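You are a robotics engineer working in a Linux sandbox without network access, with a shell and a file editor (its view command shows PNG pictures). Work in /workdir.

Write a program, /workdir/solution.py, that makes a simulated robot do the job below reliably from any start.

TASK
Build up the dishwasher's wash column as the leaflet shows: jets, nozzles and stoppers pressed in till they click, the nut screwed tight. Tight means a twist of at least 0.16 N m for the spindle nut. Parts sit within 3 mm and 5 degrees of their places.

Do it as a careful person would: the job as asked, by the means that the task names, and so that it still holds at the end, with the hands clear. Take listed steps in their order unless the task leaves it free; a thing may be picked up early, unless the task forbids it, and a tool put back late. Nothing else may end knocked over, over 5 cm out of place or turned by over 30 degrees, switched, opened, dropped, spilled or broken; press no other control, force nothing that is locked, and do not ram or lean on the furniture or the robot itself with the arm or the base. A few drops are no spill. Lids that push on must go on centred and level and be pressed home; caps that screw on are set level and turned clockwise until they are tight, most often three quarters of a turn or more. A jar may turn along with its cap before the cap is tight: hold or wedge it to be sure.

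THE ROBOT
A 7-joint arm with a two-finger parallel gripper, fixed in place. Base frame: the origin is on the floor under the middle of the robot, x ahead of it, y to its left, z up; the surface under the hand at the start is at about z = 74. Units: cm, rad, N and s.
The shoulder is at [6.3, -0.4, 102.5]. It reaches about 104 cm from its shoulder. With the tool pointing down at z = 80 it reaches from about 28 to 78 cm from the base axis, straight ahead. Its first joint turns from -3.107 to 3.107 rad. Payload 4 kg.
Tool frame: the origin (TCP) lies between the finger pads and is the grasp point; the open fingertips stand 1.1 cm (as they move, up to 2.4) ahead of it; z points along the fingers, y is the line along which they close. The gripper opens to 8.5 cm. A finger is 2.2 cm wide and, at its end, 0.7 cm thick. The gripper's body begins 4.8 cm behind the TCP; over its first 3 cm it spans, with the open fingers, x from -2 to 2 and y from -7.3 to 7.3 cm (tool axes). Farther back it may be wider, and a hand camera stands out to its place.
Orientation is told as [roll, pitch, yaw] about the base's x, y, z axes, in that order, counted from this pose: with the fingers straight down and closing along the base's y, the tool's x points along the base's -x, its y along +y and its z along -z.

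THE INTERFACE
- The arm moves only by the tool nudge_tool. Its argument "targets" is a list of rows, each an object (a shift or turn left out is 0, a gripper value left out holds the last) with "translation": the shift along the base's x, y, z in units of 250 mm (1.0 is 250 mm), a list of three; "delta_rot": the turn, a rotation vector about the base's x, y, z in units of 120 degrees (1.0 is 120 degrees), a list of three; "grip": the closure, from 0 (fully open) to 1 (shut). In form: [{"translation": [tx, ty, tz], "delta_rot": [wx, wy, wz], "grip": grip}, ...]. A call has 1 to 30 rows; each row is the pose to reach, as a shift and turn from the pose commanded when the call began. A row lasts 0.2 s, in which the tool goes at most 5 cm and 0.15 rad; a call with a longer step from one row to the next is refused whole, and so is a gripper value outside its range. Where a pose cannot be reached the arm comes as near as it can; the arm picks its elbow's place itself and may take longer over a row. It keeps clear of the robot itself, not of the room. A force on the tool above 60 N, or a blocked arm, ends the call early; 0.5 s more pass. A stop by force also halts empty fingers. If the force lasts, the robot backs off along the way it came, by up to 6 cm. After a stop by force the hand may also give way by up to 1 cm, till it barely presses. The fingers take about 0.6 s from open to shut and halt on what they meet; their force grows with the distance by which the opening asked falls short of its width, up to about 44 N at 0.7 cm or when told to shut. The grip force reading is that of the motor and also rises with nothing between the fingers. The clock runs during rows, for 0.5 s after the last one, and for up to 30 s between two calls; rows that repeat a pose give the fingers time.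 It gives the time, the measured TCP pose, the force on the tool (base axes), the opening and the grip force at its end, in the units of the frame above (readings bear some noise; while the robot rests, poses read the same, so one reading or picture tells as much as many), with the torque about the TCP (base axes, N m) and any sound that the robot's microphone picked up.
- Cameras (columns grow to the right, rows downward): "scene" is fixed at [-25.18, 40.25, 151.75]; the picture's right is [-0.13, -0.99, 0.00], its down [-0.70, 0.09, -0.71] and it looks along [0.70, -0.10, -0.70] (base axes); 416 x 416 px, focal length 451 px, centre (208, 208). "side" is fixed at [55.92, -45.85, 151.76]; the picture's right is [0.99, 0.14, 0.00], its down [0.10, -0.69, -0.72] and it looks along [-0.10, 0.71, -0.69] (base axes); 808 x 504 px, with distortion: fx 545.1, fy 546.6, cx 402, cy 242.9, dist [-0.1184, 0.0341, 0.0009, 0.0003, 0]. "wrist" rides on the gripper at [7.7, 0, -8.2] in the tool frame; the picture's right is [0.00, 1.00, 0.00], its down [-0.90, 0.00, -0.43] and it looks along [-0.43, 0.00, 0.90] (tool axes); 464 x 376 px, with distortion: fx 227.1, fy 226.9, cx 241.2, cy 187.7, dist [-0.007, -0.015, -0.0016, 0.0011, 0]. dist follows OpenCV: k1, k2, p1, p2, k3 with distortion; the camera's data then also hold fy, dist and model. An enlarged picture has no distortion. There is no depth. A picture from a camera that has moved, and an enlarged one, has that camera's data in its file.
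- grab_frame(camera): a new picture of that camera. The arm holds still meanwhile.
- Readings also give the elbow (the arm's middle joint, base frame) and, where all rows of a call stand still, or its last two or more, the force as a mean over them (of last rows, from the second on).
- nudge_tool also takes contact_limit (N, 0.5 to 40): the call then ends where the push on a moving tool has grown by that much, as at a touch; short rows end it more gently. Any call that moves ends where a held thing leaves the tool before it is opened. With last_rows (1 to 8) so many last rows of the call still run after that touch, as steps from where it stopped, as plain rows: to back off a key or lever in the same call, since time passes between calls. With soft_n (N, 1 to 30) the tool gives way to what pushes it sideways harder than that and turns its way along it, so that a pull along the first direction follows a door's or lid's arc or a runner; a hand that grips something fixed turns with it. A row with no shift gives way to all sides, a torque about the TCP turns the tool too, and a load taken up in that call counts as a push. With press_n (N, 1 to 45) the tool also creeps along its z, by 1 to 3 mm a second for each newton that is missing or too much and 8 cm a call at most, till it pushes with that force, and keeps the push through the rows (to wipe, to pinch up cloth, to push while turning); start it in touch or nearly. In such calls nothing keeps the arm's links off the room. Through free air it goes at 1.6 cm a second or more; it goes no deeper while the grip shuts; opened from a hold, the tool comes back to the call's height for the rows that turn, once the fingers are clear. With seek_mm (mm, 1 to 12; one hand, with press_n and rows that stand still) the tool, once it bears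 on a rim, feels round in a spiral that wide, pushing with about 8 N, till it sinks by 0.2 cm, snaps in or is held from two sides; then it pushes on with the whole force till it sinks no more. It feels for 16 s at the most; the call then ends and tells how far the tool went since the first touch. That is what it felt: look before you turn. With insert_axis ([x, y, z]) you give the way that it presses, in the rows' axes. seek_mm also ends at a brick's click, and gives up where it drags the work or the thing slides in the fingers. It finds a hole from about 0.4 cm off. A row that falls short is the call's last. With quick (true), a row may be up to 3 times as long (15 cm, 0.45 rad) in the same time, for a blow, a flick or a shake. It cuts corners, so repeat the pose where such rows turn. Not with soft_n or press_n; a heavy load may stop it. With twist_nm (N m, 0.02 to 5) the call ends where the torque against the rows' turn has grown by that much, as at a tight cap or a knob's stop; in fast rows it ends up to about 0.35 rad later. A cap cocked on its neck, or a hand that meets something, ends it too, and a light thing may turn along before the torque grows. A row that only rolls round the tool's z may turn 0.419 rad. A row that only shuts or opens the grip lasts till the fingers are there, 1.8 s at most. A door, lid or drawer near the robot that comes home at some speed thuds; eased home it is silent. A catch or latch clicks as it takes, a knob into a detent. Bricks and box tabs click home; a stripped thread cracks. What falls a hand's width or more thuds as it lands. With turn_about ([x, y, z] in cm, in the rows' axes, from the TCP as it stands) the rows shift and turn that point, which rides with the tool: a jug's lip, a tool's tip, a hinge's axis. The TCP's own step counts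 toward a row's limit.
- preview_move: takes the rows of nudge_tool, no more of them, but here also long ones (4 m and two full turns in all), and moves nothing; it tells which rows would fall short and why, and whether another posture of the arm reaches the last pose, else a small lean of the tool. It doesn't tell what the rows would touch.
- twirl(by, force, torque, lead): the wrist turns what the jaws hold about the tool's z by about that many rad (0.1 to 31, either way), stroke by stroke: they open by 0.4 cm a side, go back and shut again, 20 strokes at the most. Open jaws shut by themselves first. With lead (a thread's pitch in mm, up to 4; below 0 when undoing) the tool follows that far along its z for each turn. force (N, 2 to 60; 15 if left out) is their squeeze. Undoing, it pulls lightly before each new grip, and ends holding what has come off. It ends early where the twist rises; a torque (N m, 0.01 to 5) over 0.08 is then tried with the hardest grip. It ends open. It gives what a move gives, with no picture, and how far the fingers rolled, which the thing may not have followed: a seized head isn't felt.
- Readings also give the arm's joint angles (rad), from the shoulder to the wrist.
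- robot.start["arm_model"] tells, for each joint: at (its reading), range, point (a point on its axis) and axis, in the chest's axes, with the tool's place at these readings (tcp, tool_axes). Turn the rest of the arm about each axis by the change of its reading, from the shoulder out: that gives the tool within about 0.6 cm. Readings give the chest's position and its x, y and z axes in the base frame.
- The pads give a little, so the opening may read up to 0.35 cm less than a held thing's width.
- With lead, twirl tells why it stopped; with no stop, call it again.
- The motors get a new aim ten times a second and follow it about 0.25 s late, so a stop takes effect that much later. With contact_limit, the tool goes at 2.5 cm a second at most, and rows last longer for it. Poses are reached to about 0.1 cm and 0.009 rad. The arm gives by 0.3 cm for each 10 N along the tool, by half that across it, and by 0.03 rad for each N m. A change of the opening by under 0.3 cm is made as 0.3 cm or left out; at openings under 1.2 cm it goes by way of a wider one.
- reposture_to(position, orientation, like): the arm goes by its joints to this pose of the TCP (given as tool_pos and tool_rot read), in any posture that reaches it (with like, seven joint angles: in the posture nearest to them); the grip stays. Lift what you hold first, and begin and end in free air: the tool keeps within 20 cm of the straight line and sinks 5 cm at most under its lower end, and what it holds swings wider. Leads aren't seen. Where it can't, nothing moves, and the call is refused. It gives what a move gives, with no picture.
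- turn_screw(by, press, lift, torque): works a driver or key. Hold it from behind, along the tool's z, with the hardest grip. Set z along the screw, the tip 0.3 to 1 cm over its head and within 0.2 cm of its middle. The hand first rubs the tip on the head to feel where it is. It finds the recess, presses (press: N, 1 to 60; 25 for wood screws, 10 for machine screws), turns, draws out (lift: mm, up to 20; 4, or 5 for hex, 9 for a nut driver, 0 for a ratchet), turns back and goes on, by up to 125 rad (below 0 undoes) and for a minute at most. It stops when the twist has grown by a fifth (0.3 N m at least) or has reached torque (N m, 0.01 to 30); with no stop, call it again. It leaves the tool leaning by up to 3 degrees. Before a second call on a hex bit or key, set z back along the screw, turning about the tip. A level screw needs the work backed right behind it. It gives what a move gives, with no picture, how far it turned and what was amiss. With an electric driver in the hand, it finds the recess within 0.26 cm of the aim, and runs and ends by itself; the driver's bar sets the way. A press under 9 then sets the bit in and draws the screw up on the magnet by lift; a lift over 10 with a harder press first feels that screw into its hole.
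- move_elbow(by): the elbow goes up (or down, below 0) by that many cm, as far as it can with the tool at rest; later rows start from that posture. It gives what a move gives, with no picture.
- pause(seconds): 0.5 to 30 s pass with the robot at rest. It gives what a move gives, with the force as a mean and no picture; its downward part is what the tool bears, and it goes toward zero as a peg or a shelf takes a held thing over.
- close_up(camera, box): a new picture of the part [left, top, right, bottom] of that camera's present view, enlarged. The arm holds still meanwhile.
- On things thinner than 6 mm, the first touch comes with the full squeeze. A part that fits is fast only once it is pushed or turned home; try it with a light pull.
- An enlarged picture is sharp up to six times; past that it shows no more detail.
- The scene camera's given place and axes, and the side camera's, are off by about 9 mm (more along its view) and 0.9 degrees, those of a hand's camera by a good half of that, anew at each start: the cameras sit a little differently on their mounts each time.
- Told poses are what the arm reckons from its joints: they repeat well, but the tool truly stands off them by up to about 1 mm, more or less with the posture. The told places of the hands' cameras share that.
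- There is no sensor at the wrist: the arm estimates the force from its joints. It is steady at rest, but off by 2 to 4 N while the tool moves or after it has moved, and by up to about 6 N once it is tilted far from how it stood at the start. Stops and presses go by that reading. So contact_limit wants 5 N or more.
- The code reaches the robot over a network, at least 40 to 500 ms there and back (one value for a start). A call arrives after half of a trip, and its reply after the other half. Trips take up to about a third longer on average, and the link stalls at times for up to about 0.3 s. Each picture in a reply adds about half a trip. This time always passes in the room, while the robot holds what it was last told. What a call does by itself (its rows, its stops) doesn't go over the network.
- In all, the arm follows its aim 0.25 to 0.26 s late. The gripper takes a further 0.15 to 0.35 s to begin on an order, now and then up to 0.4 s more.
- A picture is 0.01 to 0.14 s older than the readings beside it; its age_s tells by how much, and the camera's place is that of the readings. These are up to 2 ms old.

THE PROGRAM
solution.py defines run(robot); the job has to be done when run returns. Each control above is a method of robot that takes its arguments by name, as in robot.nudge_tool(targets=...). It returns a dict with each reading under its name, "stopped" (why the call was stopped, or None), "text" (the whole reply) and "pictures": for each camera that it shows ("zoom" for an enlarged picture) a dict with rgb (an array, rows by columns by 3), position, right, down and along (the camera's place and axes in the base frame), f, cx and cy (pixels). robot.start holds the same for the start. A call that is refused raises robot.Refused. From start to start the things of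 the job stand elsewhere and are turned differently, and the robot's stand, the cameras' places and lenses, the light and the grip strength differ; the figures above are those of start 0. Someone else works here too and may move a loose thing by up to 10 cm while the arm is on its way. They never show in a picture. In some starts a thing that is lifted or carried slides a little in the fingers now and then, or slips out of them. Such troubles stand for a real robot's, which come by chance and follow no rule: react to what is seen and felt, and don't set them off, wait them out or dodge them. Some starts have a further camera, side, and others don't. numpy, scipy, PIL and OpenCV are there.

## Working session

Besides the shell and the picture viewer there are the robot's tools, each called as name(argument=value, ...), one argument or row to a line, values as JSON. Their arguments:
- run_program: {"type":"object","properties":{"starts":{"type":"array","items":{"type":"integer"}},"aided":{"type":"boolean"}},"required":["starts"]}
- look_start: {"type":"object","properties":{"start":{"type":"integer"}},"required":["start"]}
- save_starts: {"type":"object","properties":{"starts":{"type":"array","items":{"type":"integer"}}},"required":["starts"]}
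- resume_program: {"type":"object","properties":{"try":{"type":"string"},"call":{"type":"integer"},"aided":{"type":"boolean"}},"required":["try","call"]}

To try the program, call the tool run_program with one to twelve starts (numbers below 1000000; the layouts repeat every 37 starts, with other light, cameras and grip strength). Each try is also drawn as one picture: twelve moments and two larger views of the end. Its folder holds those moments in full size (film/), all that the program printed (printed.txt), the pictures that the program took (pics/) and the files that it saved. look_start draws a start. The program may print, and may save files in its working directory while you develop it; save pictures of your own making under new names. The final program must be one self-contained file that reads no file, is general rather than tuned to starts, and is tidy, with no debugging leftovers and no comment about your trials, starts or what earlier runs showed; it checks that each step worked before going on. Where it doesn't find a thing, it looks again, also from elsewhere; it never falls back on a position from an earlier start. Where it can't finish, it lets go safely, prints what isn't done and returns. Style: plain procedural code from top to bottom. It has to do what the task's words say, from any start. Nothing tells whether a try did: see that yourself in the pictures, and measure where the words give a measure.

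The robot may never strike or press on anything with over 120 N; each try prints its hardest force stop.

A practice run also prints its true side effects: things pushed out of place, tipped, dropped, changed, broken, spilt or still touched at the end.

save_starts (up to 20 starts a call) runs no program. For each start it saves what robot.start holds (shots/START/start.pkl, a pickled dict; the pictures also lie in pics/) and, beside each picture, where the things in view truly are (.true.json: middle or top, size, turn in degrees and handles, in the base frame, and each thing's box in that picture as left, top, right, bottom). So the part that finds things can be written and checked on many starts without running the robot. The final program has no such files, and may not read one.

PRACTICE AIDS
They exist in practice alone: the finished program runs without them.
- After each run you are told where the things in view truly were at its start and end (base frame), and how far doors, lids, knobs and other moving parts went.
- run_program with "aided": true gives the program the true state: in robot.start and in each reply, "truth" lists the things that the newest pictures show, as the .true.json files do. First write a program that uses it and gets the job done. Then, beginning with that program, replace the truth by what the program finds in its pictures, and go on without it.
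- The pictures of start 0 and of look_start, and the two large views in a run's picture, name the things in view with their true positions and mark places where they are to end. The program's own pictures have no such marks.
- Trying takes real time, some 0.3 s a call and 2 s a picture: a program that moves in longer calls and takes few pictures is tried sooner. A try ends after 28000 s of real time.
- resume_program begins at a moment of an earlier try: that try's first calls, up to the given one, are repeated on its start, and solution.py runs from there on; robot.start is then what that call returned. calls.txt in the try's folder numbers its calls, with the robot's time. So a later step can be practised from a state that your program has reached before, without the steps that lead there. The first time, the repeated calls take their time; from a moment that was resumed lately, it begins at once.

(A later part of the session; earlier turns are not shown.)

run_program(
  starts=[15,38,39,41,74,77,79,80,84,85,86,87],
)

```text
start 15: the program ran to its end; ended at 1687 s after 1016 calls; force stops 0; side effects: none; picture: runs/032_start15/film.png
truly, at the start (base frame, cm): wash column middle [41.9, 23.6, 81.1], turned 120.0 degrees; filter cup middle [41.7, 51.5, 76.1], turned -55.0 degrees; filter cup middle [63.6, 21.8, 76.1], turned -120.0 degrees; drain bung middle [67.9, 15.7, 76.2], turned 173.0 degrees; slip ring middle [25.4, 33.2, 74.8], turned -45.0 degrees; slip ring middle [51.6, 7.1, 74.8], turned -45.0 degrees; spacer bush middle [30.7, 36.1, 75.2], turned 43.0 degrees; wash arm middle [24.4, 51.3, 76.5], turned 45.0 degrees; rinse arm middle [69.6, 6.0, 76.2], turned 45.0 degrees; wash jet middle [23.1, 35.2, 75.2], turned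 -88.0 degrees; wash jet middle [12.9, 36.8, 74.8], turned 65.0 degrees; wash jet middle [16.0, 56.4, 74.8], turned 87.0 degrees; wash jet middle [32.4, 44.6, 75.2], turned 75.0 degrees; arm stopper middle [34.6, 51.6, 75.6], turned -45.0 degrees; arm stopper middle [27.6, 62.4, 75.0], turned -115.0 degrees; rinse nozzle middle [52.4, 0.3, 75.2], turned 77.0 degrees
truly, at the end (base frame, cm): wash column middle [41.9, 23.6, 81.1], turned 120.0 degrees; filter cup middle [43.9, 17.5, 76.5], turned -155.0 degrees; filter cup middle [37.9, 28.3, 76.5], turned 161.0 degrees; drain bung middle [46.0, 25.9, 76.6], turned 111.0 degrees; slip ring middle [41.9, 23.6, 86.4], turned -101.0 degrees; slip ring middle [41.9, 23.6, 79.4], turned -60.0 degrees; spacer bush middle [41.8, 23.6, 83.2], turned -165.0 degrees; wash arm middle [41.9, 23.6, 81.1], turned 121.0 degrees; rinse arm middle [41.8, 23.6, 85.0], turned 30.0 degrees; wash jet middle [44.5, 19.2, 81.7], turned 148.0 degrees; wash jet middle [39.2, 28.1, 81.7], turned -150.0 degrees; wash jet middle [36.8, 32.2, 81.7], turned -177.0 degrees; wash jet middle [47.0, 15.0, 81.7], turned -111.0 degrees; arm stopper middle [34.5, 36.1, 81.7], turned -55.0 degrees; arm stopper middle [49.2, 11.1, 81.7], turned 149.0 degrees; rinse nozzle middle [36.2, 20.3, 85.5], turned 66.0 degrees

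start 38: the program ran to its end; ended at 1656 s after 1014 calls; force stops 0; side effects: none; picture: runs/032_start38/film.png
truly, at the start (base frame, cm): wash column middle [47.3, 18.9, 81.1], turned -126.0 degrees; filter cup middle [48.5, 47.7, 76.1], turned 87.0 degrees; filter cup middle [74.7, 20.6, 76.1], turned -180.0 degrees; drain bung middle [74.1, 10.8, 76.2], turned -72.0 degrees; slip ring middle [29.0, 29.7, 74.8], turned -45.0 degrees; slip ring middle [61.4, 5.1, 74.8], turned 122.0 degrees; spacer bush middle [31.6, 35.0, 75.2], turned -93.0 degrees; wash arm middle [27.9, 47.7, 76.5], turned 45.0 degrees; rinse arm middle [78.1, 2.8, 76.1], turned -136.0 degrees; wash jet middle [21.3, 32.1, 75.2], turned 23.0 degrees; wash jet middle [19.3, 28.7, 74.8], turned 170.0 degrees; wash jet middle [26.3, 60.9, 74.8], turned 164.0 degrees; wash jet middle [30.1, 57.4, 74.8], turned -27.0 degrees; arm stopper middle [38.2, 48.1, 75.6], turned -45.0 degrees; arm stopper middle [39.2, 53.0, 75.4], turned -35.0 degrees; rinse nozzle middle [60.3, -3.8, 75.1], turned 139.0 degrees
truly, at the end (base frame, cm): wash column middle [47.3, 18.9, 81.1], turned -126.0 degrees; filter cup middle [52.1, 23.2, 76.5], turned 175.0 degrees; filter cup middle [44.6, 13.2, 76.5], turned -71.0 degrees; drain bung middle [43.5, 21.5, 76.6], turned -177.0 degrees; slip ring middle [47.3, 18.9, 86.4], turned -66.0 degrees; slip ring middle [47.3, 18.9, 79.4], turned -158.0 degrees; spacer bush middle [47.3, 18.9, 83.2], turned -71.0 degrees; wash arm middle [47.3, 18.9, 81.1], turned 54.0 degrees; rinse arm middle [47.3, 18.8, 85.0], turned 144.0 degrees; wash jet middle [41.4, 10.8, 81.7], turned 142.0 degrees; wash jet middle [50.3, 23.1, 81.7], turned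 125.0 degrees; wash jet middle [53.2, 27.0, 81.7], turned 114.0 degrees; wash jet middle [44.2, 14.7, 81.7], turned 116.0 degrees; arm stopper middle [55.8, 30.6, 81.7], turned 5.0 degrees; arm stopper middle [38.7, 7.2, 81.7], turned -155.0 degrees; rinse nozzle middle [57.8, 11.3, 85.6], turned -55.0 degrees

start 39: the program ran to its end; ended at 951 s after 537 calls; force stops 0; side effects: none; picture: runs/032_start39/film.png
truly, at the start (base frame, cm): wash column middle [50.6, 39.4, 81.1], turned 58.0 degrees; filter cup middle [41.5, 53.5, 76.1], turned -12.0 degrees; filter cup middle [67.0, 30.6, 76.1], turned 43.0 degrees; drain bung middle [74.7, 28.5, 76.2], turned -89.0 degrees; slip ring middle [32.7, 51.7, 74.8], turned 144.0 degrees; slip ring middle [66.2, 11.8, 74.8], turned -63.0 degrees; spacer bush middle [40.5, 45.7, 74.8], turned 153.0 degrees; wash arm middle [27.9, 61.9, 76.5], turned 45.0 degrees; rinse arm middle [73.2, 16.6, 76.2], turned 45.0 degrees; wash jet middle [24.9, 45.0, 75.2], turned 67.0 degrees; wash jet middle [18.2, 44.8, 74.8], turned -88.0 degrees; wash jet middle [17.1, 68.4, 74.8], turned -135.0 degrees; wash jet middle [26.8, 67.9, 74.8], turned 5.0 degrees; arm stopper middle [27.4, 73.7, 75.0], turned 105.0 degrees; arm stopper middle [41.7, 65.8, 75.6], turned -45.0 degrees; rinse nozzle middle [64.3, 14.5, 75.1], turned -85.0 degrees
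truly, at the end (base frame, cm): wash column middle [50.6, 39.4, 81.1], turned 58.0 degrees; filter cup middle [53.1, 45.4, 76.5], turned -108.0 degrees; filter cup middle [46.4, 34.9, 76.5], turned -57.0 degrees; drain bung middle [54.7, 36.9, 76.6], turned 113.0 degrees; slip ring middle [50.6, 39.4, 79.4], turned 65.0 degrees; slip ring middle [66.2, 11.8, 74.8], turned -63.0 degrees; spacer bush middle [40.5, 45.7, 74.8], turned 153.0 degrees; wash arm middle [50.6, 39.4, 81.1], turned 58.0 degrees; rinse arm middle [73.2, 16.6, 76.2], turned 45.0 degrees; wash jet middle [24.9, 45.0, 75.2], turned 67.0 degrees; wash jet middle [18.2, 44.8, 74.8], turned -88.0 degrees; wash jet middle [17.1, 68.4, 74.8], turned -135.0 degrees; wash jet middle [26.8, 67.9, 74.8], turned 5.0 degrees; arm stopper middle [58.3, 51.7, 81.8], turned -125.0 degrees; arm stopper middle [42.9, 27.1, 81.7], turned -8.0 degrees; rinse nozzle middle [64.3, 14.5, 75.1], turned -85.0 degrees
  950 535 ENDED Unfinished('the stopper could not be mounted')

start 41: the program ran to its end; ended at 1681 s after 913 calls; force stops 0; side effects: none; picture: runs/032_start41/film.png
truly, at the start (base frame, cm): wash column middle [42.2, 37.5, 81.1], turned -62.0 degrees; filter cup middle [33.7, 56.2, 76.1], turned -2.0 degrees; filter cup middle [64.0, 36.1, 76.1], turned 50.0 degrees; drain bung middle [69.3, 29.7, 76.2], turned -45.0 degrees; slip ring middle [20.1, 41.4, 74.8], turned 154.0 degrees; slip ring middle [54.1, 18.6, 74.8], turned -111.0 degrees; spacer bush middle [29.7, 51.6, 75.2], turned -45.0 degrees; wash arm middle [30.9, 72.0, 76.4], turned 43.0 degrees; rinse arm middle [66.1, 16.6, 76.2], turned 45.0 degrees; wash jet middle [10.0, 64.2, 74.8], turned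 -47.0 degrees; wash jet middle [13.6, 49.7, 75.2], turned 83.0 degrees; wash jet middle [17.3, 69.4, 74.8], turned 73.0 degrees; wash jet middle [21.3, 71.4, 74.8], turned -179.0 degrees; arm stopper middle [12.5, 67.8, 75.0], turned 97.0 degrees; arm stopper middle [34.6, 65.8, 75.6], turned -45.0 degrees; rinse nozzle middle [52.7, 8.8, 75.1], turned 120.0 degrees
truly, at the end (base frame, cm): wash column middle [42.2, 37.5, 81.1], turned -62.0 degrees; filter cup middle [40.4, 43.6, 76.5], turned 78.0 degrees; filter cup middle [46.2, 32.6, 76.5], turned -107.0 degrees; drain bung middle [37.9, 35.3, 76.6], turned -147.0 degrees; slip ring middle [42.2, 37.4, 86.4], turned 156.0 degrees; slip ring middle [42.1, 37.5, 79.4], turned 155.0 degrees; spacer bush middle [42.1, 37.5, 83.2], turned 45.0 degrees; wash arm middle [42.1, 37.5, 81.1], turned -63.0 degrees; rinse arm middle [42.2, 37.4, 85.0], turned 28.0 degrees; wash jet middle [37.6, 46.4, 81.7], turned -158.0 degrees; wash jet middle [44.5, 32.8, 81.7], turned -153.0 degrees; wash jet middle [39.8, 42.1, 81.7], turned -156.0 degrees; wash jet middle [46.7, 28.5, 81.8], turned -127.0 degrees; arm stopper middle [35.5, 50.4, 81.7], turned 79.0 degrees; arm stopper middle [48.8, 24.6, 81.7], turned 132.0 degrees; rinse nozzle middle [36.5, 34.4, 85.6], turned -96.0 degrees

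start 74: the program ran to its end; ended at 1620 s after 962 calls; force stops 0; side effects: none; picture: runs/032_start74/film.png
truly, at the start (base frame, cm): wash column middle [47.8, 27.4, 81.1], turned -149.0 degrees; filter cup middle [43.0, 50.9, 76.1], turned -135.0 degrees; filter cup middle [68.7, 26.2, 76.1], turned 156.0 degrees; drain bung middle [72.8, 19.1, 76.2], turned -45.0 degrees; slip ring middle [25.4, 33.2, 74.8], turned -45.0 degrees; slip ring middle [55.4, 9.6, 74.8], turned 82.0 degrees; spacer bush middle [31.7, 37.2, 75.2], turned 13.0 degrees; wash arm middle [24.4, 51.3, 76.5], turned 45.0 degrees; rinse arm middle [78.0, 14.7, 76.2], turned -142.0 degrees; wash jet middle [12.6, 46.7, 74.8], turned 125.0 degrees; wash jet middle [19.1, 35.5, 75.2], turned 27.0 degrees; wash jet middle [27.6, 44.6, 75.7], turned -45.0 degrees; wash jet middle [18.4, 52.6, 74.8], turned -125.0 degrees; arm stopper middle [36.3, 49.1, 75.4], turned 53.0 degrees; arm stopper middle [38.2, 55.2, 75.6], turned -45.0 degrees; rinse nozzle middle [63.4, 0.0, 75.1], turned 143.0 degrees
truly, at the end (base frame, cm): wash column middle [47.8, 27.4, 81.1], turned -149.0 degrees; filter cup middle [53.7, 29.5, 76.5], turned -163.0 degrees; filter cup middle [43.2, 23.1, 76.5], turned -120.0 degrees; drain bung middle [45.4, 31.4, 76.6], turned -48.0 degrees; slip ring middle [47.8, 27.4, 86.4], turned 106.0 degrees; slip ring middle [47.8, 27.5, 79.4], turned 134.0 degrees; spacer bush middle [47.8, 27.4, 83.2], turned -77.0 degrees; wash arm middle [47.8, 27.4, 81.1], turned 31.0 degrees; rinse arm middle [47.7, 27.4, 85.0], turned -58.0 degrees; wash jet middle [52.3, 30.1, 81.7], turned -67.0 degrees; wash jet middle [43.4, 24.8, 81.7], turned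 110.0 degrees; wash jet middle [56.4, 32.6, 81.7], turned -13.0 degrees; wash jet middle [39.3, 22.3, 81.7], turned 105.0 degrees; arm stopper middle [35.4, 20.0, 81.7], turned -50.0 degrees; arm stopper middle [60.3, 34.9, 81.7], turned -136.0 degrees; rinse nozzle middle [40.9, 38.4, 85.6], turned 150.0 degrees

start 77: the program ran to its end; ended at 1642 s after 1002 calls; force stops 0; side effects: none; picture: runs/032_start77/film.png
truly, at the start (base frame, cm): wash column middle [52.5, 29.3, 81.1], turned -42.0 degrees; filter cup middle [44.7, 47.3, 76.1], turned 165.0 degrees; filter cup middle [76.9, 26.5, 76.1], turned 152.0 degrees; drain bung middle [77.2, 16.6, 76.2], turned 139.0 degrees; slip ring middle [33.2, 30.2, 74.8], turned 3.0 degrees; slip ring middle [64.5, 8.2, 74.8], turned 93.0 degrees; spacer bush middle [34.5, 36.5, 75.2], turned -118.0 degrees; wash arm middle [31.4, 51.3, 76.5], turned 45.0 degrees; rinse arm middle [76.7, 6.0, 76.2], turned 45.0 degrees; wash jet middle [29.2, 34.4, 75.2], turned 143.0 degrees; wash jet middle [24.7, 30.6, 74.8], turned 167.0 degrees; wash jet middle [26.0, 62.9, 74.8], turned 155.0 degrees; wash jet middle [39.0, 43.8, 75.2], turned -51.0 degrees; arm stopper middle [23.8, 55.9, 75.0], turned -124.0 degrees; arm stopper middle [45.2, 55.2, 75.6], turned -45.0 degrees; rinse nozzle middle [74.8, -7.3, 74.7], turned 48.0 degrees
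truly, at the end (base frame, cm): wash column middle [52.5, 29.3, 81.1], turned -42.0 degrees; filter cup middle [57.9, 25.8, 76.5], turned -123.0 degrees; filter cup middle [48.7, 34.2, 76.5], turned 85.0 degrees; drain bung middle [49.3, 25.7, 76.6], turned 110.0 degrees; slip ring middle [52.5, 29.3, 86.4], turned -106.0 degrees; slip ring middle [52.5, 29.3, 79.4], turned 151.0 degrees; spacer bush middle [52.5, 29.2, 83.2], turned 118.0 degrees; wash arm middle [52.5, 29.3, 81.1], turned -42.0 degrees; rinse arm middle [52.5, 29.2, 85.0], turned -132.0 degrees; wash jet middle [56.4, 25.8, 81.7], turned -149.0 degrees; wash jet middle [45.1, 36.0, 81.7], turned 23.0 degrees; wash jet middle [59.9, 22.6, 81.7], turned -123.0 degrees; wash jet middle [48.6, 32.8, 81.8], turned -106.0 degrees; arm stopper middle [63.3, 19.7, 81.8], turned -174.0 degrees; arm stopper middle [41.7, 39.0, 81.7], turned -41.0 degrees; rinse nozzle middle [61.3, 38.8, 85.6], turned 146.0 degrees

start 79: the program ran to its end; ended at 1528 s after 922 calls; force stops 0; side effects: none; picture: runs/032_start79/film.png
truly, at the start (base frame, cm): wash column middle [53.8, 29.6, 81.1], turned -44.0 degrees; filter cup middle [48.6, 69.6, 75.7], turned 154.0 degrees; filter cup middle [70.8, 21.4, 76.1], turned 50.0 degrees; drain bung middle [79.9, 19.1, 76.2], turned -45.0 degrees; slip ring middle [33.8, 32.3, 74.8], turned 48.0 degrees; slip ring middle [58.7, 7.1, 74.8], turned -45.0 degrees; spacer bush middle [41.7, 42.6, 75.2], turned -103.0 degrees; wash arm middle [28.1, 50.9, 76.4], turned 54.0 degrees; rinse arm middle [76.7, 6.0, 76.2], turned 45.0 degrees; wash jet middle [29.5, 35.7, 75.2], turned 138.0 degrees; wash jet middle [33.8, 39.6, 75.2], turned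 117.0 degrees; wash jet middle [34.6, 44.6, 75.7], turned -45.0 degrees; wash jet middle [42.4, 48.5, 75.2], turned 104.0 degrees; arm stopper middle [23.9, 60.8, 75.0], turned -34.0 degrees; arm stopper middle [34.8, 49.9, 75.4], turned -158.0 degrees; rinse nozzle middle [60.6, -0.3, 75.2], turned 91.0 degrees
truly, at the end (base frame, cm): wash column middle [53.8, 29.6, 81.1], turned -44.0 degrees; filter cup middle [50.2, 34.9, 76.5], turned -17.0 degrees; filter cup middle [59.1, 26.0, 76.5], turned -28.0 degrees; drain bung middle [50.4, 26.2, 76.6], turned 11.0 degrees; slip ring middle [53.7, 29.6, 86.4], turned -74.0 degrees; slip ring middle [53.8, 29.6, 79.4], turned -118.0 degrees; spacer bush middle [53.8, 29.6, 83.2], turned 175.0 degrees; wash arm middle [53.8, 29.6, 81.1], turned -43.0 degrees; rinse arm middle [53.8, 29.6, 85.0], turned 45.0 degrees; wash jet middle [46.6, 36.5, 81.7], turned 85.0 degrees; wash jet middle [50.0, 33.2, 81.7], turned -104.0 degrees; wash jet middle [57.6, 26.0, 81.7], turned 173.0 degrees; wash jet middle [61.1, 22.7, 81.7], turned -164.0 degrees; arm stopper middle [43.3, 39.6, 81.7], turned -122.0 degrees; arm stopper middle [64.4, 19.6, 81.7], turned 99.0 degrees; rinse nozzle middle [44.7, 20.3, 85.6], turned -72.0 degrees

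start 80: the program ran to its end; ended at 1688 s after 1018 calls; force stops 0; side effects: none; picture: runs/032_start80/film.png
truly, at the start (base frame, cm): wash column middle [50.8, 36.9, 81.1], turned -48.0 degrees; filter cup middle [45.2, 60.1, 76.1], turned -45.0 degrees; filter cup middle [71.5, 36.7, 76.1], turned 50.0 degrees; drain bung middle [74.7, 24.4, 76.2], turned -89.0 degrees; slip ring middle [34.4, 53.0, 74.8], turned 156.0 degrees; slip ring middle [70.3, 0.3, 74.4], turned 70.0 degrees; spacer bush middle [38.6, 45.4, 74.8], turned 156.0 degrees; wash arm middle [27.9, 61.9, 76.5], turned 45.0 degrees; rinse arm middle [73.2, 16.6, 76.2], turned 45.0 degrees; wash jet middle [29.9, 48.9, 75.2], turned 84.0 degrees; wash jet middle [26.3, 54.5, 75.2], turned 177.0 degrees; wash jet middle [30.0, 58.3, 75.2], turned 0.0 degrees; wash jet middle [39.5, 59.6, 75.2], turned 82.0 degrees; arm stopper middle [25.7, 74.2, 75.0], turned 4.0 degrees; arm stopper middle [23.8, 69.6, 75.0], turned 50.0 degrees; rinse nozzle middle [58.8, 19.1, 75.1], turned 109.0 degrees
truly, at the end (base frame, cm): wash column middle [50.8, 36.9, 81.1], turned -48.0 degrees; filter cup middle [47.7, 42.3, 76.5], turned -118.0 degrees; filter cup middle [55.9, 33.2, 76.5], turned 112.0 degrees; drain bung middle [47.3, 33.9, 76.6], turned -7.0 degrees; slip ring middle [50.8, 36.9, 86.4], turned 14.0 degrees; slip ring middle [50.9, 37.0, 79.4], turned 21.0 degrees; spacer bush middle [50.8, 37.0, 83.2], turned -21.0 degrees; wash arm middle [50.8, 37.0, 81.1], turned -48.0 degrees; rinse arm middle [50.9, 36.9, 85.0], turned 42.0 degrees; wash jet middle [57.6, 29.6, 81.7], turned -169.0 degrees; wash jet middle [44.1, 44.4, 81.7], turned 73.0 degrees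; wash jet middle [54.4, 33.1, 81.7], turned -127.0 degrees; wash jet middle [47.3, 40.8, 81.7], turned -106.0 degrees; arm stopper middle [60.6, 26.3, 81.7], turned -122.0 degrees; arm stopper middle [41.1, 47.7, 81.7], turned 148.0 degrees; rinse nozzle middle [55.7, 41.2, 85.5], turned -167.0 degrees

start 84: the program ran to its end; ended at 1505 s after 839 calls; force stops 0; side effects: none; picture: runs/032_start84/film.png
truly, at the start (base frame, cm): wash column middle [53.3, 28.2, 81.1], turned 12.0 degrees; filter cup middle [52.3, 53.1, 76.1], turned -45.0 degrees; filter cup middle [74.2, 23.9, 76.1], turned -113.0 degrees; drain bung middle [80.5, 21.9, 76.2], turned 156.0 degrees; slip ring middle [37.6, 34.9, 74.8], turned 4.0 degrees; slip ring middle [60.7, 9.9, 74.8], turned 15.0 degrees; spacer bush middle [46.0, 46.3, 75.2], turned -70.0 degrees; wash arm middle [35.0, 54.8, 76.5], turned 45.0 degrees; rinse arm middle [80.3, 9.6, 76.2], turned 45.0 degrees; wash jet middle [37.1, 41.7, 75.2], turned 147.0 degrees; wash jet middle [24.6, 37.8, 74.8], turned 152.0 degrees; wash jet middle [34.1, 65.0, 74.8], turned -63.0 degrees; wash jet middle [41.7, 51.6, 75.7], turned -45.0 degrees; arm stopper middle [28.6, 62.0, 75.0], turned 53.0 degrees; arm stopper middle [48.8, 58.7, 75.6], turned -45.0 degrees; rinse nozzle middle [67.3, 16.0, 75.1], turned -38.0 degrees
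truly, at the end (base frame, cm): wash column middle [53.3, 28.2, 81.1], turned 12.0 degrees; filter cup middle [59.2, 30.6, 76.5], turned 95.0 degrees; filter cup middle [46.9, 28.1, 76.5], turned 178.0 degrees; drain bung middle [54.2, 23.6, 76.6], turned -62.0 degrees; slip ring middle [53.3, 28.2, 86.4], turned -42.0 degrees; slip ring middle [53.4, 28.2, 79.4], turned 29.0 degrees; spacer bush middle [53.3, 28.2, 83.2], turned -126.0 degrees; wash arm middle [53.4, 28.2, 81.1], turned 12.0 degrees; rinse arm middle [53.4, 28.2, 85.0], turned -78.0 degrees; wash jet middle [63.1, 30.4, 81.7], turned -109.0 degrees; wash jet middle [43.6, 26.1, 81.8], turned 121.0 degrees; wash jet middle [58.5, 29.3, 81.7], turned 129.0 degrees; wash jet middle [48.3, 27.1, 81.7], turned -87.0 degrees; arm stopper middle [39.2, 25.1, 81.7], turned 21.0 degrees; arm stopper middle [67.5, 31.3, 81.7], turned -53.0 degrees; rinse nozzle middle [56.0, 15.5, 85.5], turned -72.0 degrees

start 85: the program ran to its end; ended at 1980 s after 1152 calls; force stops 0; side effects: none; picture: runs/032_start85/film.png
truly, at the start (base frame, cm): wash column middle [49.3, 38.3, 81.1], turned 87.0 degrees; filter cup middle [43.1, 55.4, 76.1], turned -20.0 degrees; filter cup middle [69.0, 34.1, 76.1], turned -156.0 degrees; drain bung middle [73.0, 26.9, 76.2], turned 28.0 degrees; slip ring middle [29.5, 45.0, 74.8], turned -33.0 degrees; slip ring middle [53.0, 16.1, 74.8], turned 71.0 degrees; spacer bush middle [38.4, 50.6, 75.2], turned 139.0 degrees; wash arm middle [27.9, 61.9, 76.5], turned 45.0 degrees; rinse arm middle [73.2, 16.6, 76.2], turned 45.0 degrees; wash jet middle [24.0, 48.1, 75.7], turned -45.0 degrees; wash jet middle [27.1, 54.2, 75.2], turned 0.0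 degrees; wash jet middle [32.1, 61.0, 75.2], turned 113.0 degrees; wash jet middle [35.9, 55.9, 75.2], turned 32.0 degrees; arm stopper middle [29.6, 57.1, 75.4], turned -151.0 degrees; arm stopper middle [20.7, 69.3, 75.0], turned 68.0 degrees; rinse nozzle middle [59.0, 8.8, 75.1], turned 34.0 degrees
truly, at the end (base frame, cm): wash column middle [49.3, 38.3, 81.1], turned 87.0 degrees; filter cup middle [47.8, 32.1, 76.5], turned -1.0 degrees; filter cup middle [48.6, 44.5, 76.5], turned 135.0 degrees; drain bung middle [54.0, 38.1, 76.6], turned -179.0 degrees; slip ring middle [49.3, 38.3, 86.4], turned -6.0 degrees; slip ring middle [49.4, 38.3, 79.4], turned 71.0 degrees; spacer bush middle [49.4, 38.2, 83.2], turned 51.0 degrees; wash arm middle [49.4, 38.2, 81.1], turned 86.0 degrees; rinse arm middle [49.3, 38.3, 85.0], turned -3.0 degrees; wash jet middle [49.0, 33.1, 81.7], turned 6.0 degrees; wash jet middle [48.7, 28.3, 81.7], turned 164.0 degrees; wash jet middle [50.0, 48.2, 81.7], turned 131.0 degrees; wash jet middle [49.7, 43.4, 81.7], turned 169.0 degrees; arm stopper middle [48.4, 23.8, 81.7], turned 101.0 degrees; arm stopper middle [50.3, 52.7, 81.7], turned -42.0 degrees; rinse nozzle middle [55.8, 38.0, 85.6], turned -91.0 degrees

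start 86: the program ran to its end; ended at 1596 s after 916 calls; force stops 0; side effects: none; picture: runs/032_start86/film.png
truly, at the start (base frame, cm): wash column middle [58.7, 30.5, 81.1], turned -43.0 degrees; filter cup middle [49.3, 47.3, 76.1], turned -82.0 degrees; filter cup middle [94.9, 26.3, 75.7], turned -5.0 degrees; drain bung middle [83.4, 22.7, 76.2], turned -45.0 degrees; slip ring middle [36.7, 35.9, 74.8], turned 36.0 degrees; slip ring middle [62.3, 7.2, 74.8], turned -125.0 degrees; spacer bush middle [43.8, 44.6, 75.2], turned -45.0 degrees; wash arm middle [35.0, 54.8, 76.5], turned 45.0 degrees; rinse arm middle [80.3, 9.6, 76.2], turned 45.0 degrees; wash jet middle [37.1, 41.8, 75.2], turned -98.0 degrees; wash jet middle [31.6, 37.8, 75.2], turned 146.0 degrees; wash jet middle [26.1, 59.2, 74.8], turned 61.0 degrees; wash jet middle [29.6, 64.4, 74.8], turned 159.0 degrees; arm stopper middle [44.4, 57.3, 75.5], turned -68.0 degrees; arm stopper middle [42.1, 48.8, 75.4], turned 123.0 degrees; rinse nozzle middle [74.5, 9.0, 75.1], turned 140.0 degrees
truly, at the end (base frame, cm): wash column middle [58.7, 30.5, 81.1], turned -43.0 degrees; filter cup middle [64.2, 27.2, 76.5], turned -175.0 degrees; filter cup middle [55.1, 35.6, 76.5], turned -36.0 degrees; drain bung middle [55.5, 27.1, 76.6], turned 69.0 degrees; slip ring middle [58.8, 30.5, 79.4], turned 66.0 degrees; slip ring middle [58.7, 30.5, 86.4], turned -126.0 degrees; spacer bush middle [58.8, 30.5, 83.2], turned -75.0 degrees; wash arm middle [58.7, 30.5, 81.1], turned -42.0 degrees; rinse arm middle [58.8, 30.5, 85.0], turned 47.0 degrees; wash jet middle [54.9, 34.0, 81.7], turned -95.0 degrees; wash jet middle [51.3, 37.2, 81.7], turned -162.0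 degrees; wash jet middle [62.6, 27.0, 81.7], turned -131.0 degrees; wash jet middle [66.2, 23.8, 81.7], turned -122.0 degrees; arm stopper middle [69.5, 20.8, 81.7], turned 163.0 degrees; arm stopper middle [48.0, 40.2, 81.7], turned -144.0 degrees; rinse nozzle middle [67.7, 40.0, 85.6], turned 148.0 degrees

start 87: the program ran to its end; ended at 1475 s after 896 calls; force stops 0; side effects: none; picture: runs/032_start87/film.png
truly, at the start (base frame, cm): wash column middle [51.3, 25.8, 81.1], turned -45.0 degrees; filter cup middle [40.2, 41.4, 76.1], turned -17.0 degrees; filter cup middle [71.4, 19.8, 76.1], turned -45.0 degrees; drain bung middle [76.6, 16.7, 76.2], turned -57.0 degrees; slip ring middle [29.0, 29.7, 74.8], turned -45.0 degrees; slip ring middle [54.6, 1.6, 74.8], turned 93.0 degrees; spacer bush middle [37.6, 24.0, 74.8], turned -119.0 degrees; wash arm middle [27.9, 47.7, 76.5], turned 45.0 degrees; rinse arm middle [73.2, 2.5, 76.2], turned 45.0 degrees; wash jet middle [25.9, 31.7, 75.2], turned 55.0 degrees; wash jet middle [15.6, 42.1, 75.1], turned 107.0 degrees; wash jet middle [23.5, 59.0, 74.8], turned 122.0 degrees; wash jet middle [24.7, 53.1, 74.8], turned 109.0 degrees; arm stopper middle [19.8, 56.1, 75.0], turned -45.0 degrees; arm stopper middle [44.5, 51.6, 75.4], turned -118.0 degrees; rinse nozzle middle [64.5, -1.6, 75.1], turned -147.0 degrees
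truly, at the end (base frame, cm): wash column middle [51.3, 25.8, 81.1], turned -45.0 degrees; filter cup middle [56.6, 22.2, 76.5], turned -174.0 degrees; filter cup middle [47.8, 31.1, 76.5], turned 63.0 degrees; drain bung middle [47.9, 22.4, 76.6], turned 57.0 degrees; slip ring middle [51.2, 25.8, 86.4], turned -83.0 degrees; slip ring middle [51.3, 25.8, 79.4], turned 73.0 degrees; spacer bush middle [51.2, 25.8, 83.2], turned 78.0 degrees; wash arm middle [51.3, 25.8, 81.1], turned -45.0 degrees; rinse arm middle [51.2, 25.9, 85.0], turned 44.0 degrees; wash jet middle [44.2, 32.8, 81.7], turned 120.0 degrees; wash jet middle [47.6, 29.5, 81.7], turned -123.0 degrees; wash jet middle [58.4, 18.8, 81.7], turned -115.0 degrees; wash jet middle [54.9, 22.1, 81.7], turned -8.0 degrees; arm stopper middle [41.0, 36.0, 81.7], turned -44.0 degrees; arm stopper middle [61.6, 15.6, 81.7], turned -103.0 degrees; rinse nozzle middle [46.6, 21.3, 85.5], turned 78.0 degrees
```

```bash
cd /workdir/dev; for d in ../runs/032*; do echo $d $(tail -1 $d/out.txt) $(grep -c SETBACK $d/out.txt) $(grep -c "press False" $d/out.txt) $(grep -c "fed NO" $d/out.txt); done; grep -n "MOUNT stopper" ../runs/032_start39/out.txt; sed -n '/MOUNT stopper/,$p' ../runs/032_start39/out.txt | cut -c1-190 | head -90
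```

```text
../runs/032_start15 1686 1014 DONE 3 1 0
../runs/032_start38 1655 1012 DONE 1 1 0
../runs/032_start39 950 535 ENDED Unfinished('the stopper could not be mounted') 26 1 0
../runs/032_start41 1679 911 DONE 2 1 0
../runs/032_start74 1618 960 DONE 3 1 0
../runs/032_start77 1641 1000 DONE 8 1 0
../runs/032_start79 1526 920 DONE 4 1 0
../runs/032_start80 1687 1016 DONE 7 2 0
../runs/032_start84 1503 837 DONE 2 1 0
../runs/032_start85 1978 1150 DONE 10 4 0
../runs/032_start86 1594 914 DONE 4 3 0
../runs/032_start87 1474 894 DONE 3 0 0
86:  423 282 MOUNT stopper
101:  458 305 MOUNT stopper
  423 282 MOUNT stopper
  423 282   > search
  423 282   plan stopper seat [41.64 65.72 75.63] tilt 0 lean 10 10 head -2 w 2.00 3.40 cost 1.34 0.06 short 0 
  428 284     fit refit_loose stopper share 0.99 d [-0.03 -0.03  0.03] turn [ 0. -0. -0.] #104
  433 289     held d [ 0.07  0.   -0.09] y -0.00 -1 [0.76, 0.76] #105
  435 290    taken w 2.01 held [-0.67  0.    2.62] lean 10 [0.9, 0.76, 0.76] #105
  435 290   seat [-14.4   0.    0. ] lean 10 head 61 short 0.00
  440 293     held d [ 0.01  0.   -0.01] y -0.00 -0 [0.84, 0.84] #106
  440 294     arm wash arm share 0.87 d [-0.01 -0.02 -0.  ] dyaw 0.61 off 0.65 #107
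  444 296    .slide_in 6 p [43.36, 27.8, 84.29] F [-0.7, 0.7, 3.2] w 2.01 42.80 stop stopped in row 9: the force on the tool changed by 
  445 297     bear 84.30 [43.29 27.77 84.21] [-1.1, 0.0, 7.1]
  448 298     bear 83.70 [42.83 27.23 83.67] [-0.2, -0.2, 2.3]
  448 298    fed h -0.42 sag 0.72 
  453 302    .press  p [43.14, 27.13, 83.13] F [-4.5, -6.2, 27.3] w 2.01 43.50 stop  snap
  453 302    press True [ 0.23 -0.12 -0.53] [-4.5, -6.2, 27.3]
  458 305 MOUNT stopper
  458 305   > search
  458 305   plan stopper PARK [27.41 73.64 74.79] tilt 179 lean 45 -25 head -59 w 2.00 3.40 cost 1.39 1.29 short  
  471 309     fit refit_loose stopper share 0.80 d [-0.1  -0.    0.26] turn [ 0. -0. -1.] #109
  480 314    rise 0.02
  485 318    taken w 2.01 held [-0.48  0.    1.7 ] lean -135 [0.76, 0.84, 0.84] #109
  485 318   > park
  502 330   identify stopper [30.84 46.39 75.75] share 0.94 [31.06 45.69 75.58] [-0.62  0.78 -0.01] #111
  502 330   > search
  502 330   plan stopper seat [31.06 45.69 75.41] tilt 91 lean -5 86 head 66 w 2.00 3.40 cost 0.92 0.40 short 0 
  511 334     fit refit_loose stopper share 0.87 d [ 0.05 -0.03  0.07] turn [0. 0. 0.] #112
  518 340     held d [ 0.1   0.   -0.15] y 0.00 -1 [0.83, 0.83] #113
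  519 341    taken w 1.96 held [-1.24  0.    1.7 ] lean 85 [0.84, 0.83, 0.83] #113
  519 341   seat [14.4  0.   0. ] lean 85 head -67 short 0.00
  531 346     held d [-0.    0.    0.01] y 0.00 -0 [0.92, 0.92] #114
  531 347     arm wash arm share 0.77 d [0.05 0.08 0.  ] dyaw -0.24 off 0.41 #115
  538 351    .slide_in 6 p [56.63, 51.9, 82.8] F [3.4, 0.9, 3.9] w 1.96 42.90 stop stopped in row 10: the force on the tool changed b 
  540 352     bear 82.86 [56.55 51.88 82.77] [2.7, 0.1, 6.6]
  542 353     bear 82.32 [56.82 52.32 82.28] [2.9, -0.7, 2.7]
  542 353    fed h -0.51 sag 0.72 
  553 362    press False [ 0.18 -0.12 -0.62] [-6.5, -13.2, 40.0]
  560 365   > press_with_fingertips
  562 367     arm wash arm share 0.92 d [-0.05 -0.   -0.01] dyaw 0.05 off 0.46 #116
  562 367       PATH strain 9.00 press_with_fingertips
  568 370     arm wash arm share 0.85 d [-0.04 -0.08  0.01] dyaw -0.13 off 0.33 #117
  568 371     fit sits stopper share 0.97 d [-0.01  0.04  0.17] turn [0. 0. 0.] #118
  568 371    sits True
  568 371       PATH strain 9.00 press_with_fingertips
  570 372 !! SETBACK in travel the arm fell short [57.54 51.2  87.35] w 0.00 [0.766, 1.339, -0.417, 0.059, 0.403, 1.717, 0.169] #119
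  570 372   > regain
  577 375       joints reposture_to regain [0.757, 0.457, -0.04, 1.025, 0.017, 1.656, 1.562] [41.41, 35.25, 112.07] lean 0 from -0.33
  577 375   > press_with_fingertips
  580 377     arm wash arm share 0.90 d [-0.09 -0.01  0.01] dyaw 0.16 off 0.48 #119
  580 377       PATH strain 9.00 press_with_fingertips
  584 378 !! SETBACK in travel the arm fell short [58.12 50.68 87.5 ] w 0.00 [0.778, 1.328, 0.604, 0.038, -0.606, 1.749, 0.284] #120
  584 378   > regain
  592 381       joints reposture_to regain [0.75, 0.463, -0.033, 1.021, 0.016, 1.66, 1.564] [41.89, 34.81, 111.96] lean -0 from 0.64
  592 381   > press_with_fingertips
  594 383     arm wash arm share 0.91 d [-0.04 -0.07 -0.01] dyaw -0.18 off 0.31 #120
  594 383       PATH strain 9.00 press_with_fingertips
  598 384 !! SETBACK in travel the arm fell short [58.09 50.66 87.52] w 0.00 [0.778, 1.328, 0.567, 0.038, -0.569, 1.749, 0.278] #121
  598 384   > regain
  606 387       joints reposture_to regain [0.771, 0.463, 0.005, 1.019, -0.003, 1.663, 1.578] [41.85, 34.84, 112.01] lean 0 from 0.59
  606 387   > press_with_fingertips
  609 389     arm wash arm share 0.90 d [-0.04 -0.07 -0.01] dyaw 0.03 off 0.34 #121
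  609 389       PATH strain 9.00 press_with_fingertips
  615 390 !! SETBACK in travel the arm fell short [58.25 50.61 87.39] w 0.00 [0.777, 1.326, 0.571, 0.049, -0.576, 1.742, 0.283] #122
  615 390   > regain
  622 393       joints reposture_to regain [0.754, 0.459, -0.024, 1.025, 0.01, 1.656, 1.564] [41.87, 34.8, 112.04] lean 0 from 0.65
  622 393   > press_with_fingertips
  625 395     arm wash arm share 0.91 d [-0.03 -0.07 -0.  ] dyaw -0.01 off 0.33 #122
  625 395       PATH strain 9.00 press_with_fingertips
  631 399     arm wash arm share 0.74 d [-0.04 -0.08  0.01] dyaw 0.06 off 0.38 #123
  631 400     fit sits stopper share 0.97 d [-0.02  0.04  0.17] turn [0. 0. 0.] #124
  631 400    sits True
  631 400       PATH strain 9.00 press_with_fingertips
  633 401 !! SETBACK in travel the arm fell short [58.04 50.75 87.21] w 0.00 [0.782, 1.326, 0.59, 0.056, -0.595, 1.738, 0.281] #125
  633 401   > regain
  641 404       joints reposture_to regain [0.757, 0.461, -0.026, 1.021, 0.012, 1.658, 1.564] [41.82, 34.92, 111.99] lean -0 from 0.67
  641 404   > press_with_fingertips
  643 406     arm wash arm share 0.91 d [-0.05 -0.05 -0.  ] dyaw -0.07 off 0.32 #125
  643 406       PATH strain 9.00 press_with_fingertips
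  648 407 !! SETBACK in travel the arm fell short [58.15 50.63 87.56] w 0.00 [0.773, 1.33, 0.541, 0.035, -0.548, 1.751, 0.281] #126
  648 407   > regain
  655 410       joints reposture_to regain [0.77, 0.459, 0.002, 1.025, 0.002, 1.658, 1.573] [41.86, 34.8, 112.0] lean -0 from 0.60
  655 410   > press_with_fingertips
  658 412     arm wash arm share 0.90 d [-0.02 -0.07 -0.  ] dyaw 0.02 off 0.34 #126
  658 412       PATH strain 9.00 press_with_fingertips
  664 416     arm wash arm share 0.80 d [-0.05 -0.09  0.01] dyaw 0.02 off 0.35 #127
  664 417     fit sits stopper share 0.97 d [-0.02  0.04  0.16] turn [0. 0. 0.] #128
  664 417    sits True
  664 417       PATH strain 9.00 press_with_fingertips
  666 418 !! SETBACK in travel the arm fell short [58.   50.9  87.39] w 0.00 [0.782, 1.33, 0.534, 0.042, -0.536, 1.742, 0.269] #129
  666 418   > regain
  673 421       joints reposture_to regain [0.764, 0.461, -0.01, 1.023, 0.005, 1.658, 1.569] [41.84, 34.93, 112.0] lean 0 from 0.59
```

```bash
cd /workdir/dev; for s in 15 38 41 74 77 79 80 84 85 86 87; do echo == $s; grep -E "SETBACK|PATH|joints nudge|sits False|tight False|fed NO" ../runs/032_start$s/out.txt | cut -c1-150; done
```

```text
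== 15
  504 368       PATH strain 1.50 slide_in
  528 383       PATH strain 1.47 take
  934 648 !! SETBACK in take the nozzle has moved [64.24  5.38 80.41] w 2.25 [0.232, 0.934, 0.243, 1.194, -0.159, 1.101, 0.768] #165
 1062 735 !! SETBACK in touch_down a finger met something [52.51  0.3  77.18] w 2.75 [0.098, 0.735, 0.14, 1.792, -0.155, 0.625, 2.29] #179
 1079 745 !! SETBACK in touch_down a finger met something [52.32  0.67 77.15] w 2.75 [0.262, 0.75, 0.377, 1.81, -0.419, 0.656, -0.492] #180
== 38
 1016 715 !! SETBACK in take the nozzle has moved [71.6   3.32 80.48] w 2.76 [0.204, 1.169, 0.321, 0.675, -0.152, 1.426, 0.984] #194
== 41
 1057 647 !! SETBACK in take the nozzle has moved [65.84 27.52 80.37] w 2.83 [0.541, 1.134, 0.284, 0.744, -0.208, 1.36, 0.707] #164
 1109 679 !! SETBACK in take the nozzle has moved [53.76  9.23 80.44] w 2.32 [0.339, 0.756, 0.227, 1.597, -0.173, 0.895, 0.346] #170
== 74
  365 262 !! SETBACK in feel_in the wash arm has slid in the fingers [47.67 27.4  92.4 ] w 3.01 [0.504, 0.564, -0.119, 1.499, 0.07, 1.086, -0.093] #97
  726 507 !! SETBACK in take the jet is not where it was [54.08  6.69 80.48] w 3.01 [0.206, 0.794, 0.201, 1.52, -0.25, 1.011, -0.255] #140
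 1277 861 !! SETBACK in travel stopped in row 4: the held thing left the tool; the commanded pose is now the measured one [32.41 32.83 86.05] w 0.00 [
== 77
  218 167 !! SETBACK in feel_in the bung has slid in the fingers [49.38 25.74 83.28] w 2.48 [0.541, 0.644, 0.216, 1.754, -0.548, 0.726, -1.58] #77
  250 184    sits False
  283 211 !! SETBACK in take the bung is not where it was [49.66 25.42 83.32] w 3.56 [0.471, 0.663, 0.157, 1.71, -0.515, 0.782, -1.429] #93
  314 236 !! SETBACK in take the bung has moved [49.47 25.44 83.1 ] w 4.00 [0.478, 0.658, 0.157, 1.728, -0.511, 0.756, -1.489] #104
  712 493 !! SETBACK in sight_hole the wash arm has turned [ 50.29  18.22 104.15] w 1.59 [-0.353, 0.349, -0.312, 1.834, -0.888, 1.035, 1.925] #155
  731 509 !! SETBACK in sight_hole the wash arm has turned [ 50.31  18.14 104.15] w 1.59 [-0.358, 0.354, -0.309, 1.836, -0.899, 1.045, 1.939] #160
  785 548 !! SETBACK in take the jet has moved [30.58 34.57 80.57] w 2.40 [0.979, 0.675, 0.176, 1.787, -0.305, 0.843, -0.49] #167
  811 568 !! SETBACK in sight_hole the wash arm has turned [ 50.31  18.21 104.09] w 1.57 [-0.305, 0.34, -0.248, 1.841, -0.913, 1.049, 1.948] #172
  836 586 !! SETBACK in take the jet has moved [39.14 44.   80.53] w 2.57 [1.084, 0.824, 0.283, 1.445, -0.26, 0.909, 1.089] #176
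== 79
  554 403 !! SETBACK in take the jet has moved [43.44 48.21 80.49] w 2.35 [0.789, 0.993, -0.091, 1.061, -0.089, 1.159, -1.143] #123
  614 443 !! SETBACK in take the jet has moved [33.69 39.59 80.27] w 3.65 [1.093, 0.709, 0.208, 1.705, -0.197, 0.75, -1.616] #129
  724 513 !! SETBACK in take the jet has moved [29.56 35.6  80.27] w 3.75 [1.082, 0.62, 0.143, 1.901, -0.14, 0.632, -1.609] #140
  866 612 !! SETBACK in take the nozzle has moved [61.26  4.36 80.22] w 3.05 [0.173, 0.829, 0.175, 1.426, -0.168, 0.899, -0.785] #160
== 80
  547 387 !! SETBACK in take the jet is not where it was [40.02 58.46 80.48] w 3.00 [0.972, 1.037, -0.007, 0.958, -0.162, 1.066, -2.026] #119
  558 397 !! SETBACK in take the jet has moved [30.38 47.7  80.52] w 2.96 [1.004, 0.744, -0.016, 1.621, -0.209, 0.691, -2.009] #123
  636 443 !! SETBACK in take the jet has moved [29.99 58.28 80.36] w 3.59 [1.367, 1.011, 0.436, 1.068, -0.405, 1.143, -1.714] #131
  646 448 !! SETBACK in take the jet has moved [26.22 54.73 80.36] w 3.59 [1.077, 0.906, -0.269, 1.283, 0.251, 0.986, 0.834] #132
 1038 710 !! SETBACK in take the nozzle has moved [58.36 18.05 80.39] w 2.75 [0.48, 0.808, 0.326, 1.506, -0.417, 0.845, -1.946] #178
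 1119 772 !! SETBACK in take the nozzle has moved [72.52 18.91 80.35] w 2.83 [0.169, 1.246, -0.337, 0.515, 0.241, 1.447, -1.176] #190
 1191 821 !! SETBACK in touch_down a finger met something [61.05  6.61 77.26] w 2.83 [0.192, 0.916, 0.08, 1.344, -0.009, 0.958, 0.602] #198
== 84
  546 365 !! SETBACK in take the jet has moved [38.09 41.67 80.43] w 3.04 [0.887, 0.798, 0.026, 1.487, -0.11, 0.908, -0.911] #116
  909 588 !! SETBACK in take the nozzle has moved [67.57 16.33 80.3 ] w 2.75 [0.321, 1.0, 0.157, 1.033, -0.152, 1.119, 0.862] #154
== 85
  242 173 !! SETBACK in feel_in the bung has slid in the fingers [54.21 37.84 83.19] w 2.44 [0.433, 0.967, -0.314, 1.073, 0.072, 1.161, 1.737] #77
  267 189 !! SETBACK in take the cup is not where it was [43.2  55.45 82.12] w 5.71 [1.068, 1.068, 0.258, 0.829, -0.236, 1.265, -0.609] #81
  618 419 !! SETBACK in take the jet has moved [32.29 60.75 80.29] w 2.96 [1.077, 1.086, -0.236, 0.866, 0.223, 1.211, 0.951] #126
  734 494 !! SETBACK in take the jet has moved [35.98 55.92 80.31] w 3.80 [1.161, 0.997, 0.192, 1.044, -0.178, 1.115, -1.782] #138
  990 659       PATH strain 9.00 take
  994 661 !! SETBACK in travel the arm fell short [ 72.44  17.8  107.8 ] w 3.67 [0.222, 1.044, 0.077, 0.038, -0.168, 1.913, 0.52] #164
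 1001 664       PATH strain 9.00 take
 1006 665 !! SETBACK in travel the arm fell short [ 66.18  15.25 109.53] w 3.67 [0.216, 0.974, -0.037, 0.126, -0.026, 2.066, -1.079] #164
 1043 681 !! SETBACK in feel_in the rinse arm has slid in the fingers [49.01 38.29 92.56] w 2.21 [1.21, 0.579, 0.37, 1.662, 0.412, 0.663, -1.283] #167
 1072 697 !! SETBACK in take the nozzle has moved [63.77 12.94 80.31] w 3.13 [0.061, 0.932, -0.323, 1.244, 0.309, 1.018, 1.986] #172
 1224 802       PATH strain 9.00 take
 1229 803 !! SETBACK in travel the arm fell short [67.31 30.92 97.64] w 3.67 [0.492, 1.192, 0.213, 0.03, -0.152, 1.925, 1.393] #191
 1327 863 !! SETBACK in touch_down stopped in row 6: the force on the tool changed by as much as was asked; the commanded pose now lies on the row's l
== 86
  657 438 !! SETBACK in take the jet has moved [37.18 41.89 80.23] w 3.77 [1.004, 0.764, 0.126, 1.571, -0.122, 0.806, 1.78] #129
  756 501 !! SETBACK in take the jet has moved [31.66 37.94 80.26] w 2.80 [1.045, 0.663, 0.108, 1.798, -0.108, 0.688, 0.429] #140
  952 629 !! SETBACK in take the nozzle has moved [74.02  8.24 80.47] w 2.16 [0.134, 1.082, 0.14, 0.845, -0.211, 1.171, -2.147] #165
 1042 686 !! SETBACK in take the nozzle has moved [78.84 20.65 80.45] w 3.64 [0.265, 1.108, -0.22, 0.873, 0.469, 0.909, -0.764] #174
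== 87
  557 406 !! SETBACK in take the jet has moved [26.04 31.66 80.22] w 3.64 [1.126, 0.545, 0.168, 2.08, -0.178, 0.529, -1.644] #123
  858 612 !! SETBACK in take the nozzle has moved [70.77  4.56 80.45] w 2.84 [0.037, 1.068, 0.014, 0.876, -0.093, 1.243, -1.044] #160
  904 645 !! SETBACK in take the nozzle has moved [64.59 -1.42 80.27] w 2.84 [-0.176, 0.915, -0.3, 1.278, 0.286, 0.99, 1.759] #166
```

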